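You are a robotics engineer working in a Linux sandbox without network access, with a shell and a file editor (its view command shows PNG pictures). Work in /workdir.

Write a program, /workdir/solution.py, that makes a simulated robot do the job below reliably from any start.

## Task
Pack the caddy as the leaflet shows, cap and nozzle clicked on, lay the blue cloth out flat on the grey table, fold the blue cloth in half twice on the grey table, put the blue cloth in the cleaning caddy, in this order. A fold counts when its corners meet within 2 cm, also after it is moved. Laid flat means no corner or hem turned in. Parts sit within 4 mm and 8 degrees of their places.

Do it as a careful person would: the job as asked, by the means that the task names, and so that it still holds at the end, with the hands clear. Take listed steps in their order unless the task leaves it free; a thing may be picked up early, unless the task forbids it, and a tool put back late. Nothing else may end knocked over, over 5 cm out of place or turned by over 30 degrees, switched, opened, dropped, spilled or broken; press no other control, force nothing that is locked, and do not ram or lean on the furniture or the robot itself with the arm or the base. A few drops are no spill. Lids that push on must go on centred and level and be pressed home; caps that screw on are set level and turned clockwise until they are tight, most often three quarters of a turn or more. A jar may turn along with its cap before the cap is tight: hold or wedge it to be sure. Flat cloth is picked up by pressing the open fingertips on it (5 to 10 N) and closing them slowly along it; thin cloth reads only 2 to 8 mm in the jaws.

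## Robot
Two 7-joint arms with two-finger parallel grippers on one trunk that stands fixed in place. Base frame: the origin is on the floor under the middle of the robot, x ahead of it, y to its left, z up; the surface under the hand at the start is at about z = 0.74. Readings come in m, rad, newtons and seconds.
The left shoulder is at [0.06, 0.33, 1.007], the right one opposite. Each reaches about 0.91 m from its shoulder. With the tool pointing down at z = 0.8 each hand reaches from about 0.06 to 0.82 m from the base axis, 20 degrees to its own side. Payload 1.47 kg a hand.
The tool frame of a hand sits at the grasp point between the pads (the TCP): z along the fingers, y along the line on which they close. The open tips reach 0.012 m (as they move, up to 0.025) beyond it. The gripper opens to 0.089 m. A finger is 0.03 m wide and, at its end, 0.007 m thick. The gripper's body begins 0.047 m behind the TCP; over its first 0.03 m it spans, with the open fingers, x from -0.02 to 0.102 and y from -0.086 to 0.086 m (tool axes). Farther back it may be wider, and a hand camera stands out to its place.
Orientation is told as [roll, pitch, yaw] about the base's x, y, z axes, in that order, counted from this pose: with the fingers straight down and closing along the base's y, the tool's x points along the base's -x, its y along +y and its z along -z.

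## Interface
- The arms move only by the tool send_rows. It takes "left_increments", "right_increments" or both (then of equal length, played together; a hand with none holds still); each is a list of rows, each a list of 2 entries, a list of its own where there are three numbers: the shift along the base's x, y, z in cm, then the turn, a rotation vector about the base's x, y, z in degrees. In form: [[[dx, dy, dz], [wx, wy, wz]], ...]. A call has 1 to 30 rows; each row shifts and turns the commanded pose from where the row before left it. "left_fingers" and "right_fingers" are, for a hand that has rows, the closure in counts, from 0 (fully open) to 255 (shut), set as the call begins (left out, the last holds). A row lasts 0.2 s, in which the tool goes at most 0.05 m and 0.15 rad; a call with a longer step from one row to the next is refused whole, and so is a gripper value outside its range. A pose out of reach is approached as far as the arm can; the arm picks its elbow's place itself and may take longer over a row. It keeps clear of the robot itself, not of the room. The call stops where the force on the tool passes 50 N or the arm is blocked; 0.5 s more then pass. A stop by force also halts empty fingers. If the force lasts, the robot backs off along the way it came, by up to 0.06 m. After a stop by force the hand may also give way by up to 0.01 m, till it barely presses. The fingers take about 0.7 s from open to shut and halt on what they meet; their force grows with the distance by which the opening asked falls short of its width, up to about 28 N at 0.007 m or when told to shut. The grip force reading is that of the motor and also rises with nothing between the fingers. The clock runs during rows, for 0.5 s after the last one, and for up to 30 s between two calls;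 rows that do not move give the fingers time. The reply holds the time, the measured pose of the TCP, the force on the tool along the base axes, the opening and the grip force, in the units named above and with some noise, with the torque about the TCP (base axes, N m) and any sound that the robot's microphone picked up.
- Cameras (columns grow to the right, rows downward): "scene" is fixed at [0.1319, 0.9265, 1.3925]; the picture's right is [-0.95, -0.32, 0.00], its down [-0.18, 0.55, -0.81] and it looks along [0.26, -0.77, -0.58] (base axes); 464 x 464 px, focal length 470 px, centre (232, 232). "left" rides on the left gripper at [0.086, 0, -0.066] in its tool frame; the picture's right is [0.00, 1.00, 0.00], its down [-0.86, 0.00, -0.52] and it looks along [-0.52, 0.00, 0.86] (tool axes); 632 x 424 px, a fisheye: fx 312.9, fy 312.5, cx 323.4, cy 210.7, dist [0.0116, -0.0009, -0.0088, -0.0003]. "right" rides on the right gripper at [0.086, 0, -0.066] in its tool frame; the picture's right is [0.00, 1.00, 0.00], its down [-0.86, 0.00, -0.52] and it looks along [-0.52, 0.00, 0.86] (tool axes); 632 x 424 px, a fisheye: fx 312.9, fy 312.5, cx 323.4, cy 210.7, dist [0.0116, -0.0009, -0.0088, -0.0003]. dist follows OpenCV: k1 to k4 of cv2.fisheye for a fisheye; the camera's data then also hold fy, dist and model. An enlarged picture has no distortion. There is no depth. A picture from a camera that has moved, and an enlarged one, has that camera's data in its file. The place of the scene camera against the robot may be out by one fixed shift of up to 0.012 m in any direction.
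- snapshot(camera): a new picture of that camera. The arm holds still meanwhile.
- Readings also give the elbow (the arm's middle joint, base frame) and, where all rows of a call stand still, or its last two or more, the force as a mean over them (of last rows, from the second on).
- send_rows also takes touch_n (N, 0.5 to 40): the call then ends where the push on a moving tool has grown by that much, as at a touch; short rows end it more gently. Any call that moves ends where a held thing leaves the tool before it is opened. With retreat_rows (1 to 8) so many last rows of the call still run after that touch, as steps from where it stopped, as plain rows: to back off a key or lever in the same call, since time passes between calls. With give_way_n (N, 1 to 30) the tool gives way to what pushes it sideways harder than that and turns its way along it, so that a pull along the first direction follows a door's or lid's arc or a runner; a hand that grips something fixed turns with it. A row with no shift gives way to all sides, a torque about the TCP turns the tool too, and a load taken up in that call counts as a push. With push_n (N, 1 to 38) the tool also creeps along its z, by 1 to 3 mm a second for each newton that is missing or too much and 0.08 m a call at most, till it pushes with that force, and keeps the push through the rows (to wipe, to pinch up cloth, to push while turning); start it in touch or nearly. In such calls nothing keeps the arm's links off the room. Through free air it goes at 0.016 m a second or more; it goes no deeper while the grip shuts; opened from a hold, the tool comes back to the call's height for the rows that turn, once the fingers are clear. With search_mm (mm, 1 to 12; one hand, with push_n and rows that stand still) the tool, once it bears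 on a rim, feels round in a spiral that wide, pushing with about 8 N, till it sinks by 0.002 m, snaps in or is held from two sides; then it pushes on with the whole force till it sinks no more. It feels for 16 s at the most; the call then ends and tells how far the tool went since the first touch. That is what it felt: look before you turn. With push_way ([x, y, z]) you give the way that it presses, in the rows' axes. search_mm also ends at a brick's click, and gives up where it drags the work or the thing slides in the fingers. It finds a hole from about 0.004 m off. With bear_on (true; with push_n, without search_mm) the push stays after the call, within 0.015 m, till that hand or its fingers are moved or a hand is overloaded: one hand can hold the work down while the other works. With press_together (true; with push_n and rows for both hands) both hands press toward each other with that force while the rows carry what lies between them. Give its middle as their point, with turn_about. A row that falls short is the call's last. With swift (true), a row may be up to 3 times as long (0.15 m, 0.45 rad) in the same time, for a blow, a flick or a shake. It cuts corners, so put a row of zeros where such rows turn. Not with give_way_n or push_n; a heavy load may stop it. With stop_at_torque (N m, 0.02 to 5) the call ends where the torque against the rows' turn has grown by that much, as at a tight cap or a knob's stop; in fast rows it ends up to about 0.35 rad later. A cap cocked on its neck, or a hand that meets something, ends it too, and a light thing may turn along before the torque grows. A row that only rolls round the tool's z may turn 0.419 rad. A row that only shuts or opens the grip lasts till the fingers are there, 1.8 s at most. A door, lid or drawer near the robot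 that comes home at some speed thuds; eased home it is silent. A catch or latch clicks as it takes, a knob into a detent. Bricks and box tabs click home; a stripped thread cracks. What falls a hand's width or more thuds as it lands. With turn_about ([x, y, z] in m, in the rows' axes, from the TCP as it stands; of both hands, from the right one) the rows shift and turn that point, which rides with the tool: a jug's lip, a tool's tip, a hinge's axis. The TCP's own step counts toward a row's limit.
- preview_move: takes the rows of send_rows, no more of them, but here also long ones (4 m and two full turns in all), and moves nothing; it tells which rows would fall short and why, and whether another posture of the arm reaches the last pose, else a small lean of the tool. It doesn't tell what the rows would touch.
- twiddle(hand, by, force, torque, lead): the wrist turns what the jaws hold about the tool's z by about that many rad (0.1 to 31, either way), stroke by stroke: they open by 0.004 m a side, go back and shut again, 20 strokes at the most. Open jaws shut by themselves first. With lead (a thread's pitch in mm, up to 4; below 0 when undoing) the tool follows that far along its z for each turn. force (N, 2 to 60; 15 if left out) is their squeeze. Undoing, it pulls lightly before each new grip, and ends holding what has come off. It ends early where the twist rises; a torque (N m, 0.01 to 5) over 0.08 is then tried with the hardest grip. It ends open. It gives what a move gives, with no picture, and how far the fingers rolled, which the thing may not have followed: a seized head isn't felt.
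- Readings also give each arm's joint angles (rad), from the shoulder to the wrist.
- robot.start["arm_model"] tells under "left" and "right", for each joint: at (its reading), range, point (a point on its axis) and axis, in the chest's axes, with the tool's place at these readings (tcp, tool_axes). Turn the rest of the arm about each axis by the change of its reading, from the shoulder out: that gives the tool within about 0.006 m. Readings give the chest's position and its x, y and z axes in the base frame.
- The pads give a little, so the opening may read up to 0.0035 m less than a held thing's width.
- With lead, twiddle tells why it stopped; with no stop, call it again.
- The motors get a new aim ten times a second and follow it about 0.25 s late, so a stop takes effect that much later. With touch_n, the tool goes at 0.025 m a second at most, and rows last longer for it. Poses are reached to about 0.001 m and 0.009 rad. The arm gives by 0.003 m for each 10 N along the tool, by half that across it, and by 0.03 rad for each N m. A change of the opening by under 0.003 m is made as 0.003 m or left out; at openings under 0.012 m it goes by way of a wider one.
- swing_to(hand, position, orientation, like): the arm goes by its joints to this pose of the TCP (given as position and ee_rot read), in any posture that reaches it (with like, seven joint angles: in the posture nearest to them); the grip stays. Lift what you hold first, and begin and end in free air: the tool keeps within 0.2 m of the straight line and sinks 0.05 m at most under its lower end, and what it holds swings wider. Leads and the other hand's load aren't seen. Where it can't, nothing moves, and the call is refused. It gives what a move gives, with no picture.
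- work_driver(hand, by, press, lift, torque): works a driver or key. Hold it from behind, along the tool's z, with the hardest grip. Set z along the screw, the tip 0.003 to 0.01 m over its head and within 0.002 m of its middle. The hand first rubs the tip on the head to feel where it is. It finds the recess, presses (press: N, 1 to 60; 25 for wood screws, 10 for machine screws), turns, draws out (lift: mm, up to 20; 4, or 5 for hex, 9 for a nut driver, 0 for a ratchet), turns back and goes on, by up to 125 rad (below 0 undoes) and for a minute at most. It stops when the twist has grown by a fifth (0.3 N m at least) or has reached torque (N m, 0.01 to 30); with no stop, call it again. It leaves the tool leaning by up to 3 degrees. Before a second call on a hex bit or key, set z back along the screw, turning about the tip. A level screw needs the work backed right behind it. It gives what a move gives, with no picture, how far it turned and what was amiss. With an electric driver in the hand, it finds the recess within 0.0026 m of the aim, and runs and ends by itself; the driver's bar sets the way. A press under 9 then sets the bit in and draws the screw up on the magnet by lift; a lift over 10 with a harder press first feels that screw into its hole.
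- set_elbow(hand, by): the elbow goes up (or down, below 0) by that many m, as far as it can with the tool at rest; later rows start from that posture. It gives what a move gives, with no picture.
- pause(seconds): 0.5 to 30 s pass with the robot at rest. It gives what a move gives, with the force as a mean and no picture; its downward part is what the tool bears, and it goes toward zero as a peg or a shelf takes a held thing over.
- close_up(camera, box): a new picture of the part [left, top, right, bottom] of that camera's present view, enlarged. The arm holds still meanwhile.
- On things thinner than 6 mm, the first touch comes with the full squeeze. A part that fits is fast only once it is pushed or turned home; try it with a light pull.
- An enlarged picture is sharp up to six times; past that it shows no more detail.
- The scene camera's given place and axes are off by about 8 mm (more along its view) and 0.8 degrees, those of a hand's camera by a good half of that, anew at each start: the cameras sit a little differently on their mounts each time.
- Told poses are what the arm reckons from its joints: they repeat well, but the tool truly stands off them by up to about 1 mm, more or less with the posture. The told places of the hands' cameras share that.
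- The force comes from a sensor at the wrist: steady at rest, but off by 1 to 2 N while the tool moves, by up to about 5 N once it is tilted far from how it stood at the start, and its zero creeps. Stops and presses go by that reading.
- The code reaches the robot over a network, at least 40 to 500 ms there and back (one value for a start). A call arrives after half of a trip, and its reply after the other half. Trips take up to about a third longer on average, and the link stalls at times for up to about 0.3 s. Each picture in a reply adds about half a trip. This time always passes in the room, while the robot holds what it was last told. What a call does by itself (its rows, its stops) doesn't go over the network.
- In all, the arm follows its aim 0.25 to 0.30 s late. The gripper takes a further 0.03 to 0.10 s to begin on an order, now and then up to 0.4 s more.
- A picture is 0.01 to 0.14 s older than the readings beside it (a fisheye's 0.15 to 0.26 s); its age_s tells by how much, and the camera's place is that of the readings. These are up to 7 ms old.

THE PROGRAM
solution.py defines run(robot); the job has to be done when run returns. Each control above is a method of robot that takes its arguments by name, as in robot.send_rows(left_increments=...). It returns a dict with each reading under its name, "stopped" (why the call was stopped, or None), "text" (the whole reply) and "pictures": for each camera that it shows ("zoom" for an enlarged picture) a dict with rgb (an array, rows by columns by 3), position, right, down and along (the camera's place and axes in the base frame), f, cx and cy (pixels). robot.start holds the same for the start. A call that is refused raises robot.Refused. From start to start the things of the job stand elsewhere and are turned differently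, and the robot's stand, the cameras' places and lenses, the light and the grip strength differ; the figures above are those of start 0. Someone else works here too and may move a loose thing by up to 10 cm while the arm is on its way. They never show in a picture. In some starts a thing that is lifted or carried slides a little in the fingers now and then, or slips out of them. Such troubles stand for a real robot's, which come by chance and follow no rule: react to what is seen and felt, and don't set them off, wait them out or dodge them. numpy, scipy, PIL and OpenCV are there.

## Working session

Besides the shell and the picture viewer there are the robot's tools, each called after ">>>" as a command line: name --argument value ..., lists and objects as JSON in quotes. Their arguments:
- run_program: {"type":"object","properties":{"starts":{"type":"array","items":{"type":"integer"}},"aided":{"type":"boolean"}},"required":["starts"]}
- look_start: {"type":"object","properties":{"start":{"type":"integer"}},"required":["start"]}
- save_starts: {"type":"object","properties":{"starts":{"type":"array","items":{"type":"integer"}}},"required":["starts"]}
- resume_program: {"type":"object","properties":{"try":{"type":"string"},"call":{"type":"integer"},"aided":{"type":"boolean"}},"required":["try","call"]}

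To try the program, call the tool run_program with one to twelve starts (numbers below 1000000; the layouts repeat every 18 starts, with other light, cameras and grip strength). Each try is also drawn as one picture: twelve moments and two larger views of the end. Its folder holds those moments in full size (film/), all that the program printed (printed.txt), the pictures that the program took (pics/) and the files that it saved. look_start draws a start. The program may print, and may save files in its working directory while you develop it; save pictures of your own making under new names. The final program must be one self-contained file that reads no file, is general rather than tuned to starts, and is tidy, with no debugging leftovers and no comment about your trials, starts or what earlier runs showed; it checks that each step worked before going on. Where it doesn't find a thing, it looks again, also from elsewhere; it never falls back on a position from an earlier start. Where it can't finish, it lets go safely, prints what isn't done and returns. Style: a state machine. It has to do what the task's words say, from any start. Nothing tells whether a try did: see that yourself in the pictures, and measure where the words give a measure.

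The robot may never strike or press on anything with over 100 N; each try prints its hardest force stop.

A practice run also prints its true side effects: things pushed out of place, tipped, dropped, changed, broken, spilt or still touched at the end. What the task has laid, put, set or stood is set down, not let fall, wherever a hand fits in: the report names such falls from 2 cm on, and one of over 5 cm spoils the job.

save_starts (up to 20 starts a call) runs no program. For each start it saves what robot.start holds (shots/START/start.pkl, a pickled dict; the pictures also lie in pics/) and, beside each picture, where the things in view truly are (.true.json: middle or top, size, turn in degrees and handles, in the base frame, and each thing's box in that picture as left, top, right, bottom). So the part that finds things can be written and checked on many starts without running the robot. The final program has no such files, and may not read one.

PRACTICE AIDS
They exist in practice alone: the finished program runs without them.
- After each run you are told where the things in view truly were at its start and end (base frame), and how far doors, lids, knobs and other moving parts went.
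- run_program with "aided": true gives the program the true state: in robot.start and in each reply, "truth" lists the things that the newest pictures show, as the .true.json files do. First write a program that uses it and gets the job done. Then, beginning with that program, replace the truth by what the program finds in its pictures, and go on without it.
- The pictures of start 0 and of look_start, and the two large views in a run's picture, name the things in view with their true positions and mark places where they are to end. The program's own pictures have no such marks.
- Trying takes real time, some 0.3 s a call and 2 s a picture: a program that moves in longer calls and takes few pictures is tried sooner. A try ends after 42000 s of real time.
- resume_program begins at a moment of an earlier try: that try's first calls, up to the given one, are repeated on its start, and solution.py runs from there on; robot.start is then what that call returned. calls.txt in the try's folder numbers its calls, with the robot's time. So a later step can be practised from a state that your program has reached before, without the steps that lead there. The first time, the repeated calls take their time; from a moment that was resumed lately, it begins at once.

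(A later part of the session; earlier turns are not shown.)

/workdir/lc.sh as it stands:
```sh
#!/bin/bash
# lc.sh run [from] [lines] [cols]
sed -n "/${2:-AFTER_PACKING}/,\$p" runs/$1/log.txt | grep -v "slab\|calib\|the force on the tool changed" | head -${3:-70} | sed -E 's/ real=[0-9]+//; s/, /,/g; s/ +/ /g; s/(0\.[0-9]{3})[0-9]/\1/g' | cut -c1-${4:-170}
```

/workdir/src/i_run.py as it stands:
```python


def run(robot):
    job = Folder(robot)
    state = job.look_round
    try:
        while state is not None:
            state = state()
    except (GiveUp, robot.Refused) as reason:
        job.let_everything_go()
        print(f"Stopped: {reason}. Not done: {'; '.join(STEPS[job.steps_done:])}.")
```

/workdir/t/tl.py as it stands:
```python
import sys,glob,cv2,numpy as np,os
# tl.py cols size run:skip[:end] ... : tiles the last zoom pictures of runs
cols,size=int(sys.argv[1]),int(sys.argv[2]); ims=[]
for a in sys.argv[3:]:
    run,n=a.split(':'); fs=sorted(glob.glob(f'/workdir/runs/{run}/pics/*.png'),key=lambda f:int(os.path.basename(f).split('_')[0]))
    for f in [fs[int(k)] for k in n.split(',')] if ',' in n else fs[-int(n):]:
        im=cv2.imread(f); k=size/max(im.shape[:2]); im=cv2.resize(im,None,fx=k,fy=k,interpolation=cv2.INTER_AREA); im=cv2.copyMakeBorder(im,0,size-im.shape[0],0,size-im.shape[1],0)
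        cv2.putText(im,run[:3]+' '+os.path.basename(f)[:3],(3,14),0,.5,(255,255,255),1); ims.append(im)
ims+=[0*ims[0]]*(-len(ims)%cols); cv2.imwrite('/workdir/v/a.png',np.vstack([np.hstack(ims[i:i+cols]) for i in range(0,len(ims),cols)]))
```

>>> resume_program --try "034_start3" --call 48 --aided true

```text
start 3: the program ran to its end; ended at 149 s after 24 calls; force stops 0; side effects: none; picture: runs/042_start3/film.png
truly, at the start (base frame, m): cleaning caddy middle [0.467, -0.447, 0.755], turned 127.0 degrees; screen spray middle [0.473, 0.212, 0.811], turned 85.0 degrees; keyboard brush middle [0.42, 0.249, 0.802], turned -102.0 degrees; air blower middle [0.56, 0.236, 0.805], turned -67.0 degrees; spray cap middle [0.302, 0.248, 0.773], turned 34.0 degrees; blower nozzle middle [0.343, 0.19, 0.746], turned -178.0 degrees; blue cloth middle [0.359, -0.024, 0.76], its own corners [[0.404, 0.068, 0.741], [0.307, 0.009, 0.741], [0.276, -0.135, 0.741], [0.471, -0.032, 0.741]], 25% lying open; grey table top [0.595, -0.085, 0.74], turned 90.0 degrees; cleaning caddy top [0.496, -0.425, 0.745], turned 127.0 degrees; parts board middle [0.42, 0.249, 0.753], turned -102.0 degrees
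truly, at the end (base frame, m): cleaning caddy middle [0.467, -0.447, 0.755], turned 127.0 degrees; screen spray middle [0.473, 0.212, 0.811], turned 85.0 degrees; keyboard brush middle [0.42, 0.249, 0.802], turned -102.0 degrees; air blower middle [0.56, 0.236, 0.805], turned -67.0 degrees; spray cap middle [0.302, 0.248, 0.773], turned 34.0 degrees; blower nozzle middle [0.343, 0.19, 0.746], turned -178.0 degrees; blue cloth middle [0.432, -0.097, 0.742], its own corners [[0.562, -0.237, 0.743], [0.559, -0.237, 0.742], [0.235, -0.113, 0.742], [0.251, -0.113, 0.757]], 51% lying open; grey table top [0.595, -0.085, 0.74], turned 90.0 degrees; cleaning caddy top [0.496, -0.425, 0.745], turned 127.0 degrees
0 packed 0 done t=142 open 0.51 top 17 MISS 3 21 [-3  0 -1] [-16   0 -15]
open 0.51 top 17 MISS 3 21 [-3  0 -1] [-16   0 -15]
```

```bash
cd /workdir; for r in 041 042; do ./lc.sh ${r}_start3 FIRST_FOLD 100 190 | grep -v "holds .*88\." | sed -E 's/gaps [0-9.]+ [0-9.]+ //'; done; python t/tl.py 6 300 041_start3:6 042_start3:6
```

```text
#2 t=106 FIRST_FOLD apart 415 open 1.00 top 12 C [[300,-242,1],[650,-197,1],[615,151,1],[270,105,12]]
 strip [ 0.439 -0.086 0.74 ] turn 69
 pinch left C3[-2 6] s-0.47 #4
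 pinch right C0[-1 1] s0.66 #5
 holds [('l',2.9,0.766)]
 holds [('r',2.9,0.766)]
 REP pinched gap 2.9 z 0.766 open 0.94 top 20 C [[317,-228,1],[635,-191,1],[593,159,1],[284,99,5]]
#12 t=133 CLOSE_FIRST_FOLD apart 285 open 0.56 top 99 C [[605,-115,80],[553,-230,10],[232,-101,6],[297,3,85]]
 square C2[-1 -1] s0.51 #13
 square C1[ 0 -6] s0.38 #14
 quad len [176 354 179 361] dents [2 5 8 2] tips [ 5 7 10 5] ['--','C2[-4 -1]','C0[11 -3]','--'] #19
#2 t=106 FIRST_FOLD apart 415 open 1.00 top 12 C [[300,-242,1],[650,-197,1],[615,151,1],[270,105,12]]
 strip [ 0.439 -0.086 0.74 ] turn 69
 REP patted gap 88.4 z 1.059 open 1.00 top 8 C [[300,-242,1],[650,-197,1],[615,151,1],[267,107,8]]
 holds [('l',0.0,0.813)]
 pinch left C3[-1 4] s0.13 #8
 pinch right C0[-1 1] s0.32 #9
 holds [('l',2.3,0.766)]
 holds [('r',2.9,0.766)]
 REP pinched gap 2.9 z 0.766 open 0.94 top 18 C [[316,-231,1],[634,-199,1],[598,151,1],[283,86,18]]
#16 t=137 CLOSE_FIRST_FOLD apart 313 open 0.56 top 99 C [[611,-116,81],[560,-235,10],[236,-112,6],[311,-3,97]]
 square C2[-1 -1] s0.67 #17
 square C1[-1 -6] s0.36 #18
 quad len [176 352 176 359] dents [1 3 0 3] tips [5 0 7 4] ['--','C2[4 2]','C0[ 4 -1]','--'] #23
```

View /workdir/v/a.png

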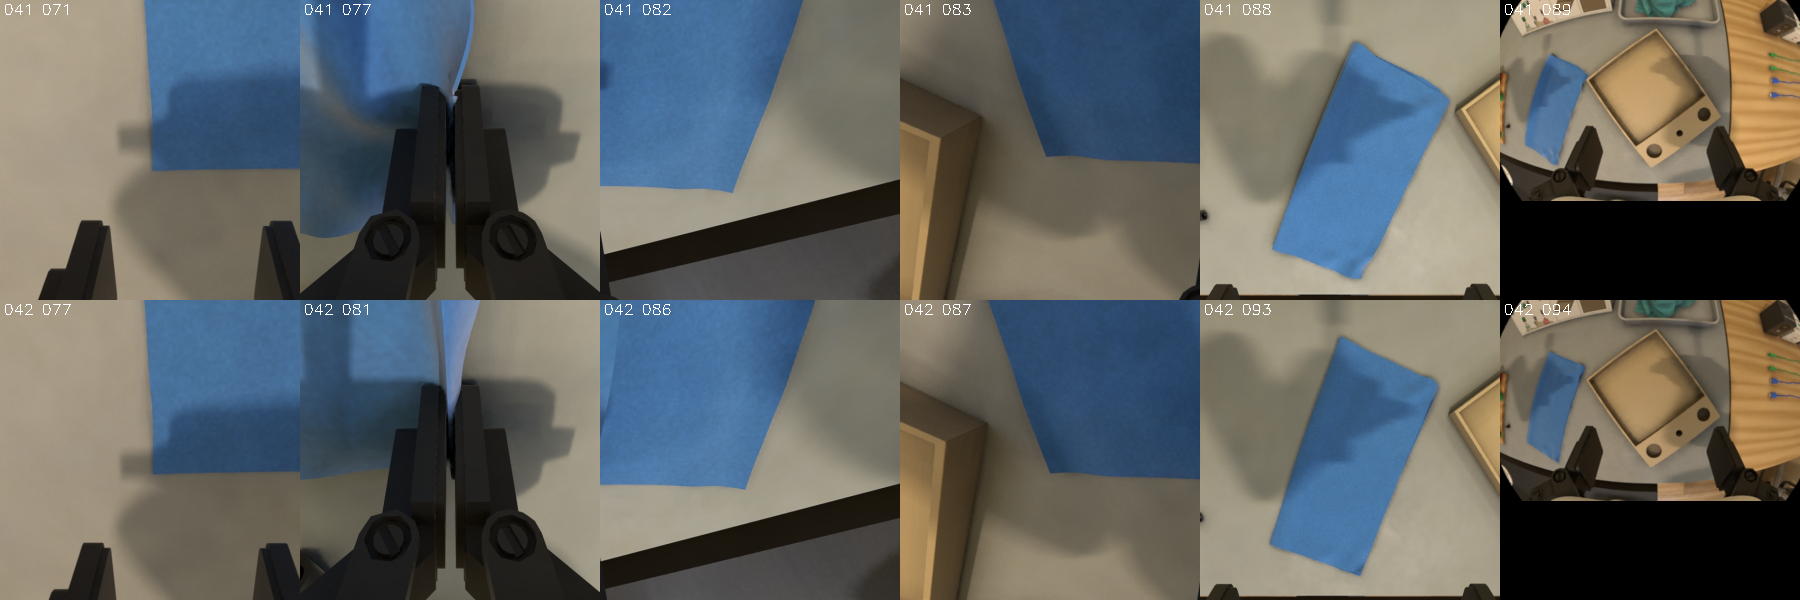

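```bash
cd /workdir; ls; wc -l src/*.py; cat mkp.sh; ls runs | tail -20
```

```text
__pycache__
exp
lc.sh
lg.sh
mk.sh
mkp.sh
mkx.sh
mont.py
pics
runs
s2.sh
s3.sh
shots
solution.py
src
src_0800
src_1130
start0
summ.sh
t
tab.py
v
   265 src/a_base.py
   247 src/a_old.py
   225 src/b_sight.py
   417 src/c_parts.py
    14 src/camx.py
   141 src/d_room.py
    40 src/dev.py
    51 src/dev2.py
   183 src/e_plan.py
   373 src/f_cloth.py
   499 src/g_pack.py
   436 src/h_fold.py
    11 src/i_run.py
    57 src/xlib.py
  2959 total
#!/bin/bash
cd /workdir; cat src/a_base.py src/b_*.py src/c_parts.py src/d_room.py src/e_*.py src/f_*.py src/g_*.py src/h_*.py src/i_run.py src/dev.py src/dev2.py "$@" 2>/dev/null > solution.py; python3 -m py_compile solution.py
034_start0
034_start1
034_start10
034_start13
034_start14
034_start2
034_start3
034_start4
034_start5
034_start7
034_start8
034_start9
035_start7
036_start7
037_start7
038_start7
039_start7
040_start3
041_start3
042_start3
```

```bash
cd /workdir; cat src/h_fold.py
```

```text
# ---------------------------------------------------------------- folding the cloth

STEPS = ("pack the caddy", "lay the cloth out flat", "fold the cloth once", "fold the cloth twice", "put the cloth in the caddy")


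class Folder(Packer):
    """The states that lay the cloth flat, fold it twice and put it in the caddy."""

    def __init__(self, robot):
        super().__init__(robot)
        self.hem = self.quad = self.flap = self.open_side = self.overhanging = None
        self.pinches, self.misleading = {}, []
        self.cloth_centre, self.shear, self.steps_done = np.array([0.44, 0.0, TABLE]), 0.0, 0

    def after_packing(self):
        self.steps_done = 1
        if self.room.cloth.any():
            self.cloth_centre = GRID[self.room.cloth].mean(0)
        return self.find_corners

    def go(self, routes, step=Body.STEP, gap=None, **options):
        gaps = None if gap is None else dict.fromkeys(routes, gap)
        return self.body.follow(self.body.through(routes, step), gaps, **options)

    def shift(self, hands, shifts, step=Body.STEP, gap=None, **options):
        """Moves the hands through places that are given from where each of them is."""
        return self.go({hand: [(self.body.at(hand) + shift, None) for shift in shifts] for hand in hands}, step, gap, **options)

    def holds_cloth(self, hands):
        return all(0.0008 < self.body.gap(hand) < 0.016 for hand in hands)

    def planner(self):
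        return ClothPlanner(self.body, self.room)

    def outline(self, hand, point, radius):
        return Outline(self.cameras.look(hand, point + radius * SPOKES, 0.0))

    def note_cloth(self, outline):
        """Takes the cloth's place from an outline, and tells whether that is where it was expected."""
        before = self.cloth_centre
        if outline.area > 0.005:
            self.cloth_centre = at_height(outline.points.mean(0), TABLE)
            self.room.cloth = paint(np.zeros(GRID.shape[:2], np.float32), outline.points, 1) > 0
        return outline.area > 0.005 and np.linalg.norm(self.cloth_centre - before) < 0.06

    def look_at_folded(self, radius):
        """The cloth's four sides as seen from straight above; the other hand meanwhile looks where the caddy is."""
        for _ in range(3):
            x, y, _ = self.cloth_centre
            caddy = self.room.slabs[CADDY].centre
            self.travel({"left": overhead(x, y, 0.99 + radius, 20), "right": overhead(caddy[0], min(caddy[1], y - 0.33))},
                        gaps=dict.fromkeys(HANDS, FULL_GAP))
            outline = self.outline("left", self.cloth_centre, radius)
            if outline.seen.mean() < 0.9:
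                outline = Outline(self.cameras.look("left"))
            if self.note_cloth(outline):
                break
        self.see_slab(CADDY, self.cameras.look("right"))
        return outline.quad

    def hover(self, poses, gap=FULL_GAP):
        return self.travel({hand: (at_height(p, 0.86), R) for hand, (p, R) in poses.items()}, gaps=dict.fromkeys(poses, gap))

    def see_pinch(self, hand, pinch, within):
        return self.outline(hand, pinch.point, within + 0.045).pinch_near(pinch, within)

    def still_there(self, hand, corner):
        """Whether a close look shows a corner of the folded cloth where it was."""
        points = self.outline(hand, corner.point, 0.07).points
        return np.linalg.norm(points[(points @ corner.outward).argmax()] - corner.point) < 0.025

    def trust(self, pinch):
        """A place's score, less for each time that a try near it came to nothing."""
        return pinch.score - 0.5 * sum(np.linalg.norm(pinch.point - point) < 0.015 for point in self.misleading)

    def find_corners(self):
        """Looks at the crumpled cloth from both sides, and picks two places on one hem to lift it by."""
        self.attempt("find two corners of the cloth", 12)
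        x, y, _ = self.cloth_centre
        self.room.cloth_top, self.steps_done = TABLE + 0.075, 1
        self.travel({hand: overhead(x, y + 0.15 * side, 1.14, 22) for hand, side in SIDE.items()},
                    gaps=dict.fromkeys(HANDS, FULL_GAP))
        wide = {hand: self.cameras.look(hand) for hand in HANDS}
        self.see_slab(CADDY, wide["right"])
        self.see_slab(BOARD, wide["left"])
        whole = max((Outline(view) for view in wide.values()), key=lambda outline: outline.area)
        if not self.note_cloth(whole):
            return self.find_corners if whole.area > 0.005 else self.find_cloth
        planner = self.planner()
        if planner.flat_place(1)[1] < 0.006 and BOARD in self.room.slabs and self.attempts["make room for the cloth"] < 2:
            return self.widen_gap
        return self.choose_hem(planner, {hand: Outline(self.cameras.look(hand, whole.points[::10], 0.02)) for hand in HANDS})

    def whole_hems(self, outlines):
        """Pairs of corners, with how likely each is the two ends of a hem that runs counter-clockwise (1)
        or clockwise (-1) from the right hand's to the left hand's."""
        outline = outlines["left"]
        for left, right, way in product(*(outlines[hand].corners[:5] for hand in HANDS), (1, -1)):
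            start, apart = outline.index_of(right.point), np.linalg.norm(left.point - right.point)
            length = way * (outline.index_of(left.point) - start) % len(outline.points)
            if 250 < length < 400 and 0.15 < apart < CLOTH_SIDE + 0.02 and left.point[1] > right.point[1] - 0.08:
                pinches = {"left": left.pinch(left.edges[int(way < 0)]), "right": right.pinch(right.edges[int(way > 0)])}
                trusts, straight = [self.trust(pinch) for pinch in pinches.values()], apart > max(0.32, length / 1100)
                merit = (min(trusts) + 0.3 * sum(trusts) + (0.4 if straight else -0.3) - (way < 0) * (0.1 if straight else 0.6)
                         - 50 * max(outline.hollow(start, way * length) - 0.012, 0) - 0.02 * max(length - 365, 0))
                yield merit, way, pinches, 0.135

    def part_hems(self, outlines):
        """Corners, each with a place some way along a hem that leads off from it, and how likely that is one free hem."""
        for (hand, outline), way in product(outlines.items(), (1, -1)):
            spin = -SIDE[hand] * way
            for corner, length in product(outline.corners[:3], range(150, 300, 10)):
                start = outline.index_of(corner.point)
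                held, short = corner.pinch(corner.edges[int(spin > 0)]), outline.hem_at(start + spin * length, spin)
                if short and (held.point - short.point)[1] * SIDE[hand] > -0.05:
                    merit = (self.trust(held) + self.trust(short) + length / 400 + 0.3 - 0.4 * (way < 0)
                             - 40 * max(outline.hollow(start, spin * length) - 0.005, 0))
                    yield 0.2 * merit, way, {hand: held, other(hand): short}, max(0.0004 * length, 0.08)

    def choose_hem(self, planner, outlines):
        """Takes the likeliest hem that the hands can get at and lift, and finds where it is to be laid;
        the cloth is first drawn clear where a likely one lies too close to something."""
        places = {}
        for merit, way, pinches, half in sorted([*self.whole_hems(outlines), *self.part_hems(outlines)], key=lambda hem: -hem[0])[:80]:
            short_hand = next((hand for hand in HANDS if not pinches[hand].at_corner), None)
            if (way, short_hand) not in places:
                places[way, short_hand] = (planner.flat_place(way, 0.13, 0.43) if short_hand else planner.flat_place(way))[0]
            self.hem = replace(places[way, short_hand], half=half, short_hand=short_hand)
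            self.pinches = {hand: pinch for hand, pinch in pinches.items() if planner.has_room(*map(np.array, zip(pinch.pose())), 0.04)[0]}
            if len(self.pinches) == 1 and merit > 0.33 and self.attempts["draw the cloth clear"] < 3:
                return self.draw_clear
            poses, _ = holding_poses(pinches)
            routes = {hand: [pinches[hand].pose()] + route for hand, route in hoisting(poses, self.hem).items()}
            if hands_apart(poses) > 0.025 and planner.ease([routes], 0.04, 0.11)[0] > 0.02:
                return self.take_hem
        return self.find_corners

    def draw_clear(self):
        """Presses the fingertips on the place that is free, and draws the cloth towards that hand's side."""
        self.attempt("draw the cloth clear", 3)
        (hand, pinch), = self.pinches.items()
        p, R = pinch.pose(0.02, -0.008)
        way = 0.085 * unit(SIDE[hand] * self.hem.line + 2 * (self.hem.middle - self.cloth_centre))
        if self.hover({hand: (p, R)}, 0.02) and self.see_pinch(hand, pinch, 0.025):
            self.go({hand: [(p + z * UP, R) for z in (0.06, 0.03, 0.008)]}, 0.02)
            self.go({hand: [(p, R)] * 3}, push_n=5)
            self.shift([hand], [way], 0.008, push_n=5)
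            self.shift([hand], [0.02 * UP, 0.08 * UP], 0.02)
            self.cloth_centre = self.cloth_centre + way / 2
        return self.find_corners

    def find_cloth(self):
        x, y = LOOKOUTS[self.attempt("find the cloth", 6) % len(LOOKOUTS)]
        self.note_cloth(Outline(self.look_down_on(x, y)))
        return self.find_corners

    def widen_gap(self):
        """Pushes the end of the board that is in the cloth's way a little aside."""
        self.attempt("make room for the cloth", 2)
        board = self.room.slabs[BOARD]
        x, y, _ = board.own(min(self.room.slabs[CADDY].place(CADDY.outline), key=lambda corner: -corner[1]))
        ends = [board.place([0, along, 0]) for along in (0.11, -0.11)]
        self.push_board(np.sign(x), (0.11, -0.11)[int(np.argmin([end[1] for end in ends]))], 0.012 + 0.05)
        return self.find_corners

    def push_board(self, side, along, distance):
        """Pushes against one of the board's long sides with the shut fingers of the left hand."""
        board, arm = self.room.slabs[BOARD], self.body.arms["left"]
        p, push = at_height(board.place([side * 0.056, along, 0]), TABLE + 0.032), -side * heading(board.yaw)
        R = max((tool_axes(board.yaw + flip * np.pi / 2) for flip in (1, -1)), key=lambda R: arm.slack(arm.posture(p, R)))
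        self.park("right")
        self.travel({"left": (p + 0.035 * UP, R)}, gaps={"left": 0})
        if not self.body.move("left", p, R, step=0.005, touch_n=4)["stopped"]:
            self.body.move("left", p + distance * push, R, step=0.005, touch_n=15)
        self.shift(["left"], [-0.008 * push, 0.06 * UP - 0.008 * push])

    def pinch_hem(self, pinches):
        """Pinches those places after a close look, and tells whether all are then held; if not, none is."""
        todo = {hand: pinch for hand, pinch in pinches.items() if not self.holds_cloth([hand])}
        for gap, outside, within in ((0.04, 0.005, 0.025), (0.05, 0.01, 0.04)):
            if not self.hover({hand: pinch.pose() for hand, pinch in todo.items()}, gap):
                break
            seen = {hand: self.see_pinch(hand, pinch, within) for hand, pinch in todo.items()}
            if None in seen.values():
                self.misleading += [todo[hand].point for hand in todo if seen[hand] is None]
                break
            poses = {hand: pinch.pose(gap, outside) for hand, pinch in seen.items()}
            self.go({hand: [(p + 0.06 * UP, R), (p + 0.03 * UP, R), (p + 0.008 * UP, R)] for hand, (p, R) in poses.items()}, 0.02)
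            self.go({hand: [pose] * 3 for hand, pose in poses.items()}, push_n=7)
            self.shift(seen, [0.0005 * UP] * 2, gap=0)
            todo = {hand: seen[hand] for hand in seen if not self.holds_cloth([hand])}
            if not todo:
                return True
            self.shift(todo, [0.02 * UP, 0.06 * UP], 0.02)
        self.misleading += [pinch.point for pinch in todo.values()]
        for hand in set(pinches) - set(todo):
            self.body.move(hand, at_height(self.body.at(hand), 0.803), step=0.02)
            self.let_cloth_go([hand], pinches[hand].out)
        return False

    def let_cloth_go(self, hands, out):
        """Opens while moving outward, so that the pinched pleat unrolls."""
        self.shift(hands, [0.05 * out, 0.05 * out + 0.03 * UP], 0.025, 0.05)

    def take_hem(self):
        poses, first = holding_poses(self.pinches)
        if first is not None:
            if not self.pinch_hem({first: self.pinches[first]}):
                return self.find_corners
            self.shift([first], [poses[first][0] - self.pinches[first].pose()[0]], 0.02)
        return self.hang_cloth if self.pinch_hem(self.pinches) else self.find_corners

    def hang_cloth(self):
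        """Lifts the cloth till it hangs free, and stretches the hem between the hands."""
        self.attempt("lay the cloth flat", 7)
        self.go(hoisting({hand: self.body.pose(hand) for hand in HANDS}, self.hem))
        self.go(replace(self.hem, half=0.175).routes(LAYING[:1]), touch_n=2)
        return self.draw_out

    def draw_out(self):
        self.hem.half = np.linalg.norm(self.body.at("left") - self.body.at("right")) / 2 - 0.002
        self.go(self.hem.routes(LAYING), 0.035)
        self.let_cloth_go(HANDS, self.hem.out)
        self.cloth_centre, self.misleading = self.hem.middle, []
        return self.find_corners if self.hem.short_hand else self.check_flat

    def check_flat(self):
        self.quad = self.look_at_folded(0.24)
        if self.quad is None or not self.quad.is_flat(0.009 + 0.0015 * self.attempts["lay the cloth flat"]):
            return self.find_corners
        self.room.cloth_top, self.steps_done = TABLE + 0.03, 2
        return self.first_fold

    def first_fold(self):
        """Lifts the cloth by its near hem and lays half of it down, turned so that the hands can later take an end."""
        self.attempt("fold the cloth", 5)
        out = self.quad.normal(-heading(0))
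        line, planner = np.cross(out, UP), self.planner()
        self.hem = planner.strip_place(self.quad.centre)
        corners = {hand: self.quad.corner(out + side * line) for hand, side in SIDE.items()}
        far = [self.quad.corner(side * line - out).point for side in SIDE.values()]
        self.shear = (corners["left"].point + corners["right"].point - far[0] - far[1]) @ unit(far[0] - far[1]) / 2
        if not self.pinch_hem({hand: corners[hand].pinch(-side * line) for hand, side in SIDE.items()}):
            return self.check_flat
        self.hem.half = np.linalg.norm(self.body.at("left") - self.body.at("right")) / 2
        lifted = Hem(self.quad.centre, line, out, self.hem.half)
        rising, turning = lifted.routes([(0.07, 1.0), (0.04, HANG + 0.01)]), wheeling(lifted.poses(0.04, HANG + 0.01), self.hem.poses(*HALVING[0]))
        self.go({hand: [(self.body.at(hand) + 0.03 * UP, None)] + rising[hand] + turning[hand] for hand in HANDS}, 0.035)
        self.body.still(HANDS, 2)
        self.go(self.hem.routes(HALVING[1:]), 0.03)
        return self.close_first_fold

    def close_first_fold(self):
        """Looks where the lower corners lie and brings the held ones down on them, sharing out the cloth's skew;
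        the lower layer is left standing out a little at the far end."""
        hem, targets = self.hem, {}
        for hand, side in SIDE.items():
            expected = Corner(hem.middle + side * CLOTH_SIDE / 2 * hem.line, np.array([-hem.out, -side * hem.line]))
            seen = self.outline(hand, expected.point, 0.09).square_corner(expected, 0.05) or expected
            targets[hand] = seen.point + max(self.shear / 2, 0.002) * hem.line + self.shear / 2 * side * hem.out
        line = unit(at_height(targets["left"] - targets["right"], 0))
        self.hem = Hem((targets["left"] + targets["right"]) / 2, line, np.cross(UP, line), hem.half)
        self.go(self.hem.routes([(-0.057, 0.825), (-0.045, 0.81)]), 0.02)
        self.let_cloth_go(HANDS, self.hem.out)
        self.cloth_centre, self.open_side = self.hem.middle - CLOTH_SIDE / 4 * self.hem.out, self.hem.out
        return self.check_first_fold

    def check_first_fold(self):
        self.quad = self.look_at_folded(0.22)
        if self.quad is None or not self.quad.measures(CLOTH_SIDE + 0.004, CLOTH_SIDE / 2, 0.022):
            return self.find_corners
        self.steps_done, self.open_side = 3, self.quad.normal(self.open_side)
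        return self.second_fold

    def second_fold(self):
        """Ploughs up both layers at the far end, with the outer fingers on the table."""
        self.attempt("fold the cloth again", 6)
        end, gap = self.quad.normal(np.cross(UP, self.open_side)), 0.048
        corner, across = self.quad.corner(self.open_side + 2 * end), np.cross(end, UP)
        lean = turn(np.radians(4) * np.cross(UP, end))
        tips = {hand: (at_height(place + 0.005 * end, TABLE + 0.0003), lean @ tool_axes(azimuth_of(camera)))
                for hand, (place, camera) in side_by_side(corner.point, end, across).items()}
        poses = {hand: (by_tip(tip, R, gap, end), R) for hand, (tip, R) in tips.items()}
        self.hover({hand: (p + (0.02 if hand == "right" else 0.1) * R[:, 0], R) for hand, (p, R) in poses.items()})
        if not self.still_there("right", corner):
            return self.check_first_fold
        self.go({hand: [(p + 0.07 * UP, R), (p + 0.012 * UP, R), (p + 0.003 * UP, R)] for hand, (p, R) in poses.items()}, 0.025, gap)
        if not all(self.body.is_at(hand, p + 0.003 * UP, R, 0.006) for hand, (p, R) in poses.items()):
            self.shift(HANDS, [0.08 * UP])
            return self.check_first_fold
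        self.go({hand: [(p - 0.001 * UP, R)] * 3 for hand, (p, R) in poses.items()}, push_n=5)
        for share in (2 / 3, 1 / 3):
            self.shift(HANDS, [-gap / 6 * end], gap=share * gap, push_n=5)
        self.shift(HANDS, [-0.005 * end + 0.001 * UP] * 2, gap=0)
        if not self.holds_cloth(HANDS):
            self.shift(HANDS, [np.zeros(3), 0.02 * end + 0.01 * UP, 0.02 * end + 0.06 * UP], 0.02, 0.03)
            return self.check_first_fold
        self.flap = (corner, end)
        return self.close_second_fold

    def close_second_fold(self):
        """Turns the end over, looks whether the strip has slid meanwhile, and wipes the held hems down on the near ones."""
        corner, end = self.flap
        across, target = np.cross(end, UP), self.quad.corner(self.open_side - 2 * end)
        goal = target.point + 0.047 * end + (self.body.at("right") - corner.point) @ across * across
        way = at_height(goal - self.body.at("right"), 0)
        self.shift(HANDS, [share * way + z * UP for share, z in ((0.02, 0.02), (0.2, 0.09), (0.5, 0.12), (0.8, 0.075))], 0.025)
        seen = self.outline("right", target.point, 0.08).square_corner(target, 0.03) or target
        way = at_height(goal + (seen.point - target.point) @ end * end, 0.781) - self.body.at("right")
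        self.shift(HANDS, [way + 0.012 * end + 0.015 * UP, way], 0.02)
        self.shift(HANDS, [-0.065 * end, -0.07 * end + 0.03 * UP], 0.02, 0.03)
        self.go({hand: [(self.body.at(hand) + 0.06 * self.body.pose(hand)[1][:, 0] + 0.07 * UP, None)] for hand in HANDS})
        self.cloth_centre = target.point + CLOTH_SIDE / 4 * (end - across)
        return self.check_second_fold

    def check_second_fold(self):
        self.quad = self.look_at_folded(0.15)
        if self.quad is None or not self.quad.measures(CLOTH_SIDE / 2 + 0.003, CLOTH_SIDE / 2 + 0.003, 0.025):
            return self.find_corners
        self.steps_done, self.open_side = 4, self.quad.normal(self.open_side)
        return self.push_to_edge

    def open_corner(self):
        """The corner of the twice folded cloth at which its own four corners lie."""
        return self.quad.corner(self.open_side + np.cross(self.open_side, UP))

    def push_to_edge(self):
        """The right hand's lower pad waits below the table's edge, and the left hand's open fingers push the folded
        cloth by its far side till its open corner stands out over that pad."""
        self.attempt("bring the cloth to the table's edge", 6)
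        corner, forward = self.open_corner().point, self.quad.normal(np.cross(self.open_side, UP))
        back = np.mean([self.quad.corner(side * self.open_side - forward).point for side in (1, -1)], axis=0)
        touch, R = at_height(back - 0.011 * forward, TABLE + tip_length(FULL_GAP) + 0.0015), tool_axes(azimuth_of(-forward))

        def short_of_edge(point, x=NEAR_EDGE - OVERHANG):
            return max((x - point[0]) / forward[0], 0) * forward

        def waiting(y, z=TABLE - 0.0195):
            return under_edge(NEAR_EDGE - 0.006, y + 0.011, z)

        beside = (corner + short_of_edge(corner))[1] - 0.04
        if not self.travel({"left": (at_height(touch - 0.016 * forward, 0.86), R), "right": waiting(beside, 0.82)},
                           gaps={"left": FULL_GAP, "right": 0.08}):
            return self.check_second_fold
        if not self.still_there("left", self.quad.corner(self.open_side - forward)):
            return self.check_second_fold
        self.go({"left": [(touch - 0.016 * forward + z * UP, R) for z in (0.02, 0.002, 0, 0)],
                 "right": [under_edge(0.191, beside, TABLE + z) for z in (0.015, -0.005)] + [waiting(beside)] * 2}, 0.02)
        push = short_of_edge(corner, NEAR_EDGE + 0.005)
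        for _ in range(4):
            touch, corner = touch + push, corner + push
            self.go({"right": [waiting((corner + short_of_edge(corner))[1])], "left": [(touch, R)]}, 0.012 if push[0] < -0.03 else 0.005)
            self.cloth_centre = corner + CLOTH_SIDE / 4 * (-forward - self.open_side)
            corner = self.see_overhang(corner)
            if corner is None:
                break
            push = short_of_edge(corner)
            if push[0] > -0.002:
                self.overhanging = corner
                return self.take_folded
        self.shift(HANDS, [0.1 * UP], 0.02)
        return self.check_second_fold

    def see_overhang(self, expected):
        """The open corner as the right hand sees it from the side: how near the layers reach, and how far to the right."""
        view = self.cameras.look("right", expected, 0.05)
        blue = cv2.morphologyEx(np.uint8(view.coloured("blue")), cv2.MORPH_OPEN, np.ones((3, 3)))
        points = view.on_level(np.argwhere(blue)[:, ::-1], CLOTH_LEVEL)
        points = points[np.linalg.norm(points - expected, axis=1) < 0.06]
        if len(points) < 100:
            return None
        x = points[:, 0].min()
        return np.array([x, points[points[:, 0] < x + 0.02, 1].min(), CLOTH_LEVEL])

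    def take_folded(self):
        """Raises the pad under the open corner, slides it in while the left hand holds against, and takes the four
        layers by their faces; then lifts a little and looks whether one of them has stayed behind."""
        tries, corner = self.attempt("pick up the folded cloth", 4), self.overhanging
        y, inside = corner[1] + 0.011, (NEAR_EDGE + 0.007, corner[1] + 0.011, TABLE + 0.005, 38)
        rising = [(NEAR_EDGE - 0.006, y, TABLE + z, lean) for z, lean in ((-0.019, 30), (-0.004, 33), (0.004, 38))]
        self.go({"right": [under_edge(*station) for station in rising + [inside]]}, 0.005)
        if not self.body.is_at("right", *under_edge(*inside), 0.004):
            self.shift(HANDS, [[-0.004, 0, 0.004], [-0.004, 0, 0.1]], 0.015)
            return self.check_second_fold
        for gap in (0.055, 0.035, 0.018, 0.0):
            self.go({"right": [under_edge(*inside, max(gap, 0.006))]}, gap=gap)
        self.shift(["left"], [[0.012, 0, 0], [0.012, 0, 0.1]], 0.025)
        p, R = self.body.pose("right")
        self.go({"right": [(p + [0.004, 0, 0.02], R), (p + [0.035, 0.012, 0.07], R)]}, 0.015)
        patch = corner + box_points((0.008, 0.022), (0.006, 0.018), (0, 0), 0.003)
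        view = self.cameras.look("right", corner, 0.06)
        if self.holds_cloth(["right"]) and (tries > 2 or not np.nanmean(view.sample(view.coloured("blue"), patch)) > 0.5):
            return self.stow_folded
        self.go({"right": [(p + [0.012, 0, 0.02], R), (p + [0.008, 0, 0.003], R)]}, 0.015)
        self.shift(["right"], [np.zeros(3), [-0.03, 0, 0.012], [-0.04, 0, 0.08]], 0.015, 0.04)
        return self.check_second_fold

    def stow_folded(self):
        """Lifts the cloth till it hangs by that corner, and draws it into the caddy's tray."""
        route, way = self.planner().stowing()
        p, R = self.body.pose("right")
        self.travel({"left": overhead(*LOOKOUTS[0])})
        self.go({"right": [(p + [0.035, 0, 0.06], R), (p + [0.085, 0, 0.23], tool_axes(-np.pi / 2))]}, 0.03)
        self.go({"right": [(at_height(self.body.at("right"), route[0][0][2]), None)]}, 0.03)
        self.body.follow({"right": self.body.rows_along("right", self.body.way_round("right", *route[0]), 0.035)})
        self.body.still(["right"], 2)
        if not self.holds_cloth(["right"]):
            return self.find_corners
        self.go({"right": route}, 0.025)
        self.shift(["right"], [0.012 * way + 0.004 * UP, 0.03 * way + 0.03 * UP, 0.03 * way + 0.08 * UP], 0.015, 0.035)
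        return self.check_stowed

    def check_stowed(self):
        """Looks whether the cloth lies within the tray and still has its folded size."""
        caddy = self.room.slabs[CADDY]
        tray = caddy.place(CADDY.pockets[0].mean(0))
        self.travel({"right": overhead(*tray[:2], 1.1, 20)}, gaps={"right": FULL_GAP})
        outline = Outline(self.cameras.look("right", tray + 0.17 * SPOKES, 0.0), HOLE_FLOOR + 0.008)
        beyond = np.abs([caddy.own(point) - CADDY.pockets[0].mean(0) for point in outline.points[::10]]) - np.ptp(CADDY.pockets[0], axis=0) / 2
        if outline.area < 0.7 * (CLOTH_SIDE / 2) ** 2 or beyond[:, :2].max() > 0.015:
            raise GiveUp("the cloth doesn't lie within the caddy's tray")
        self.steps_done = 5
        return self.finish

    def finish(self):
        for hand in HANDS:
            self.park(hand)

    def let_everything_go(self):
        """Lowers what the hands hold till it rests on something, opens them and takes them clear."""
        for hand in (hand for hand in HANDS if 0.0008 < self.body.gap(hand) < 0.055 and self.body.grips(hand)):
            self.body.move(hand, at_height(self.body.at(hand), LOW), step=0.01, touch_n=3)
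            self.let_go(hand, FULL_GAP)
        self.finish()
```

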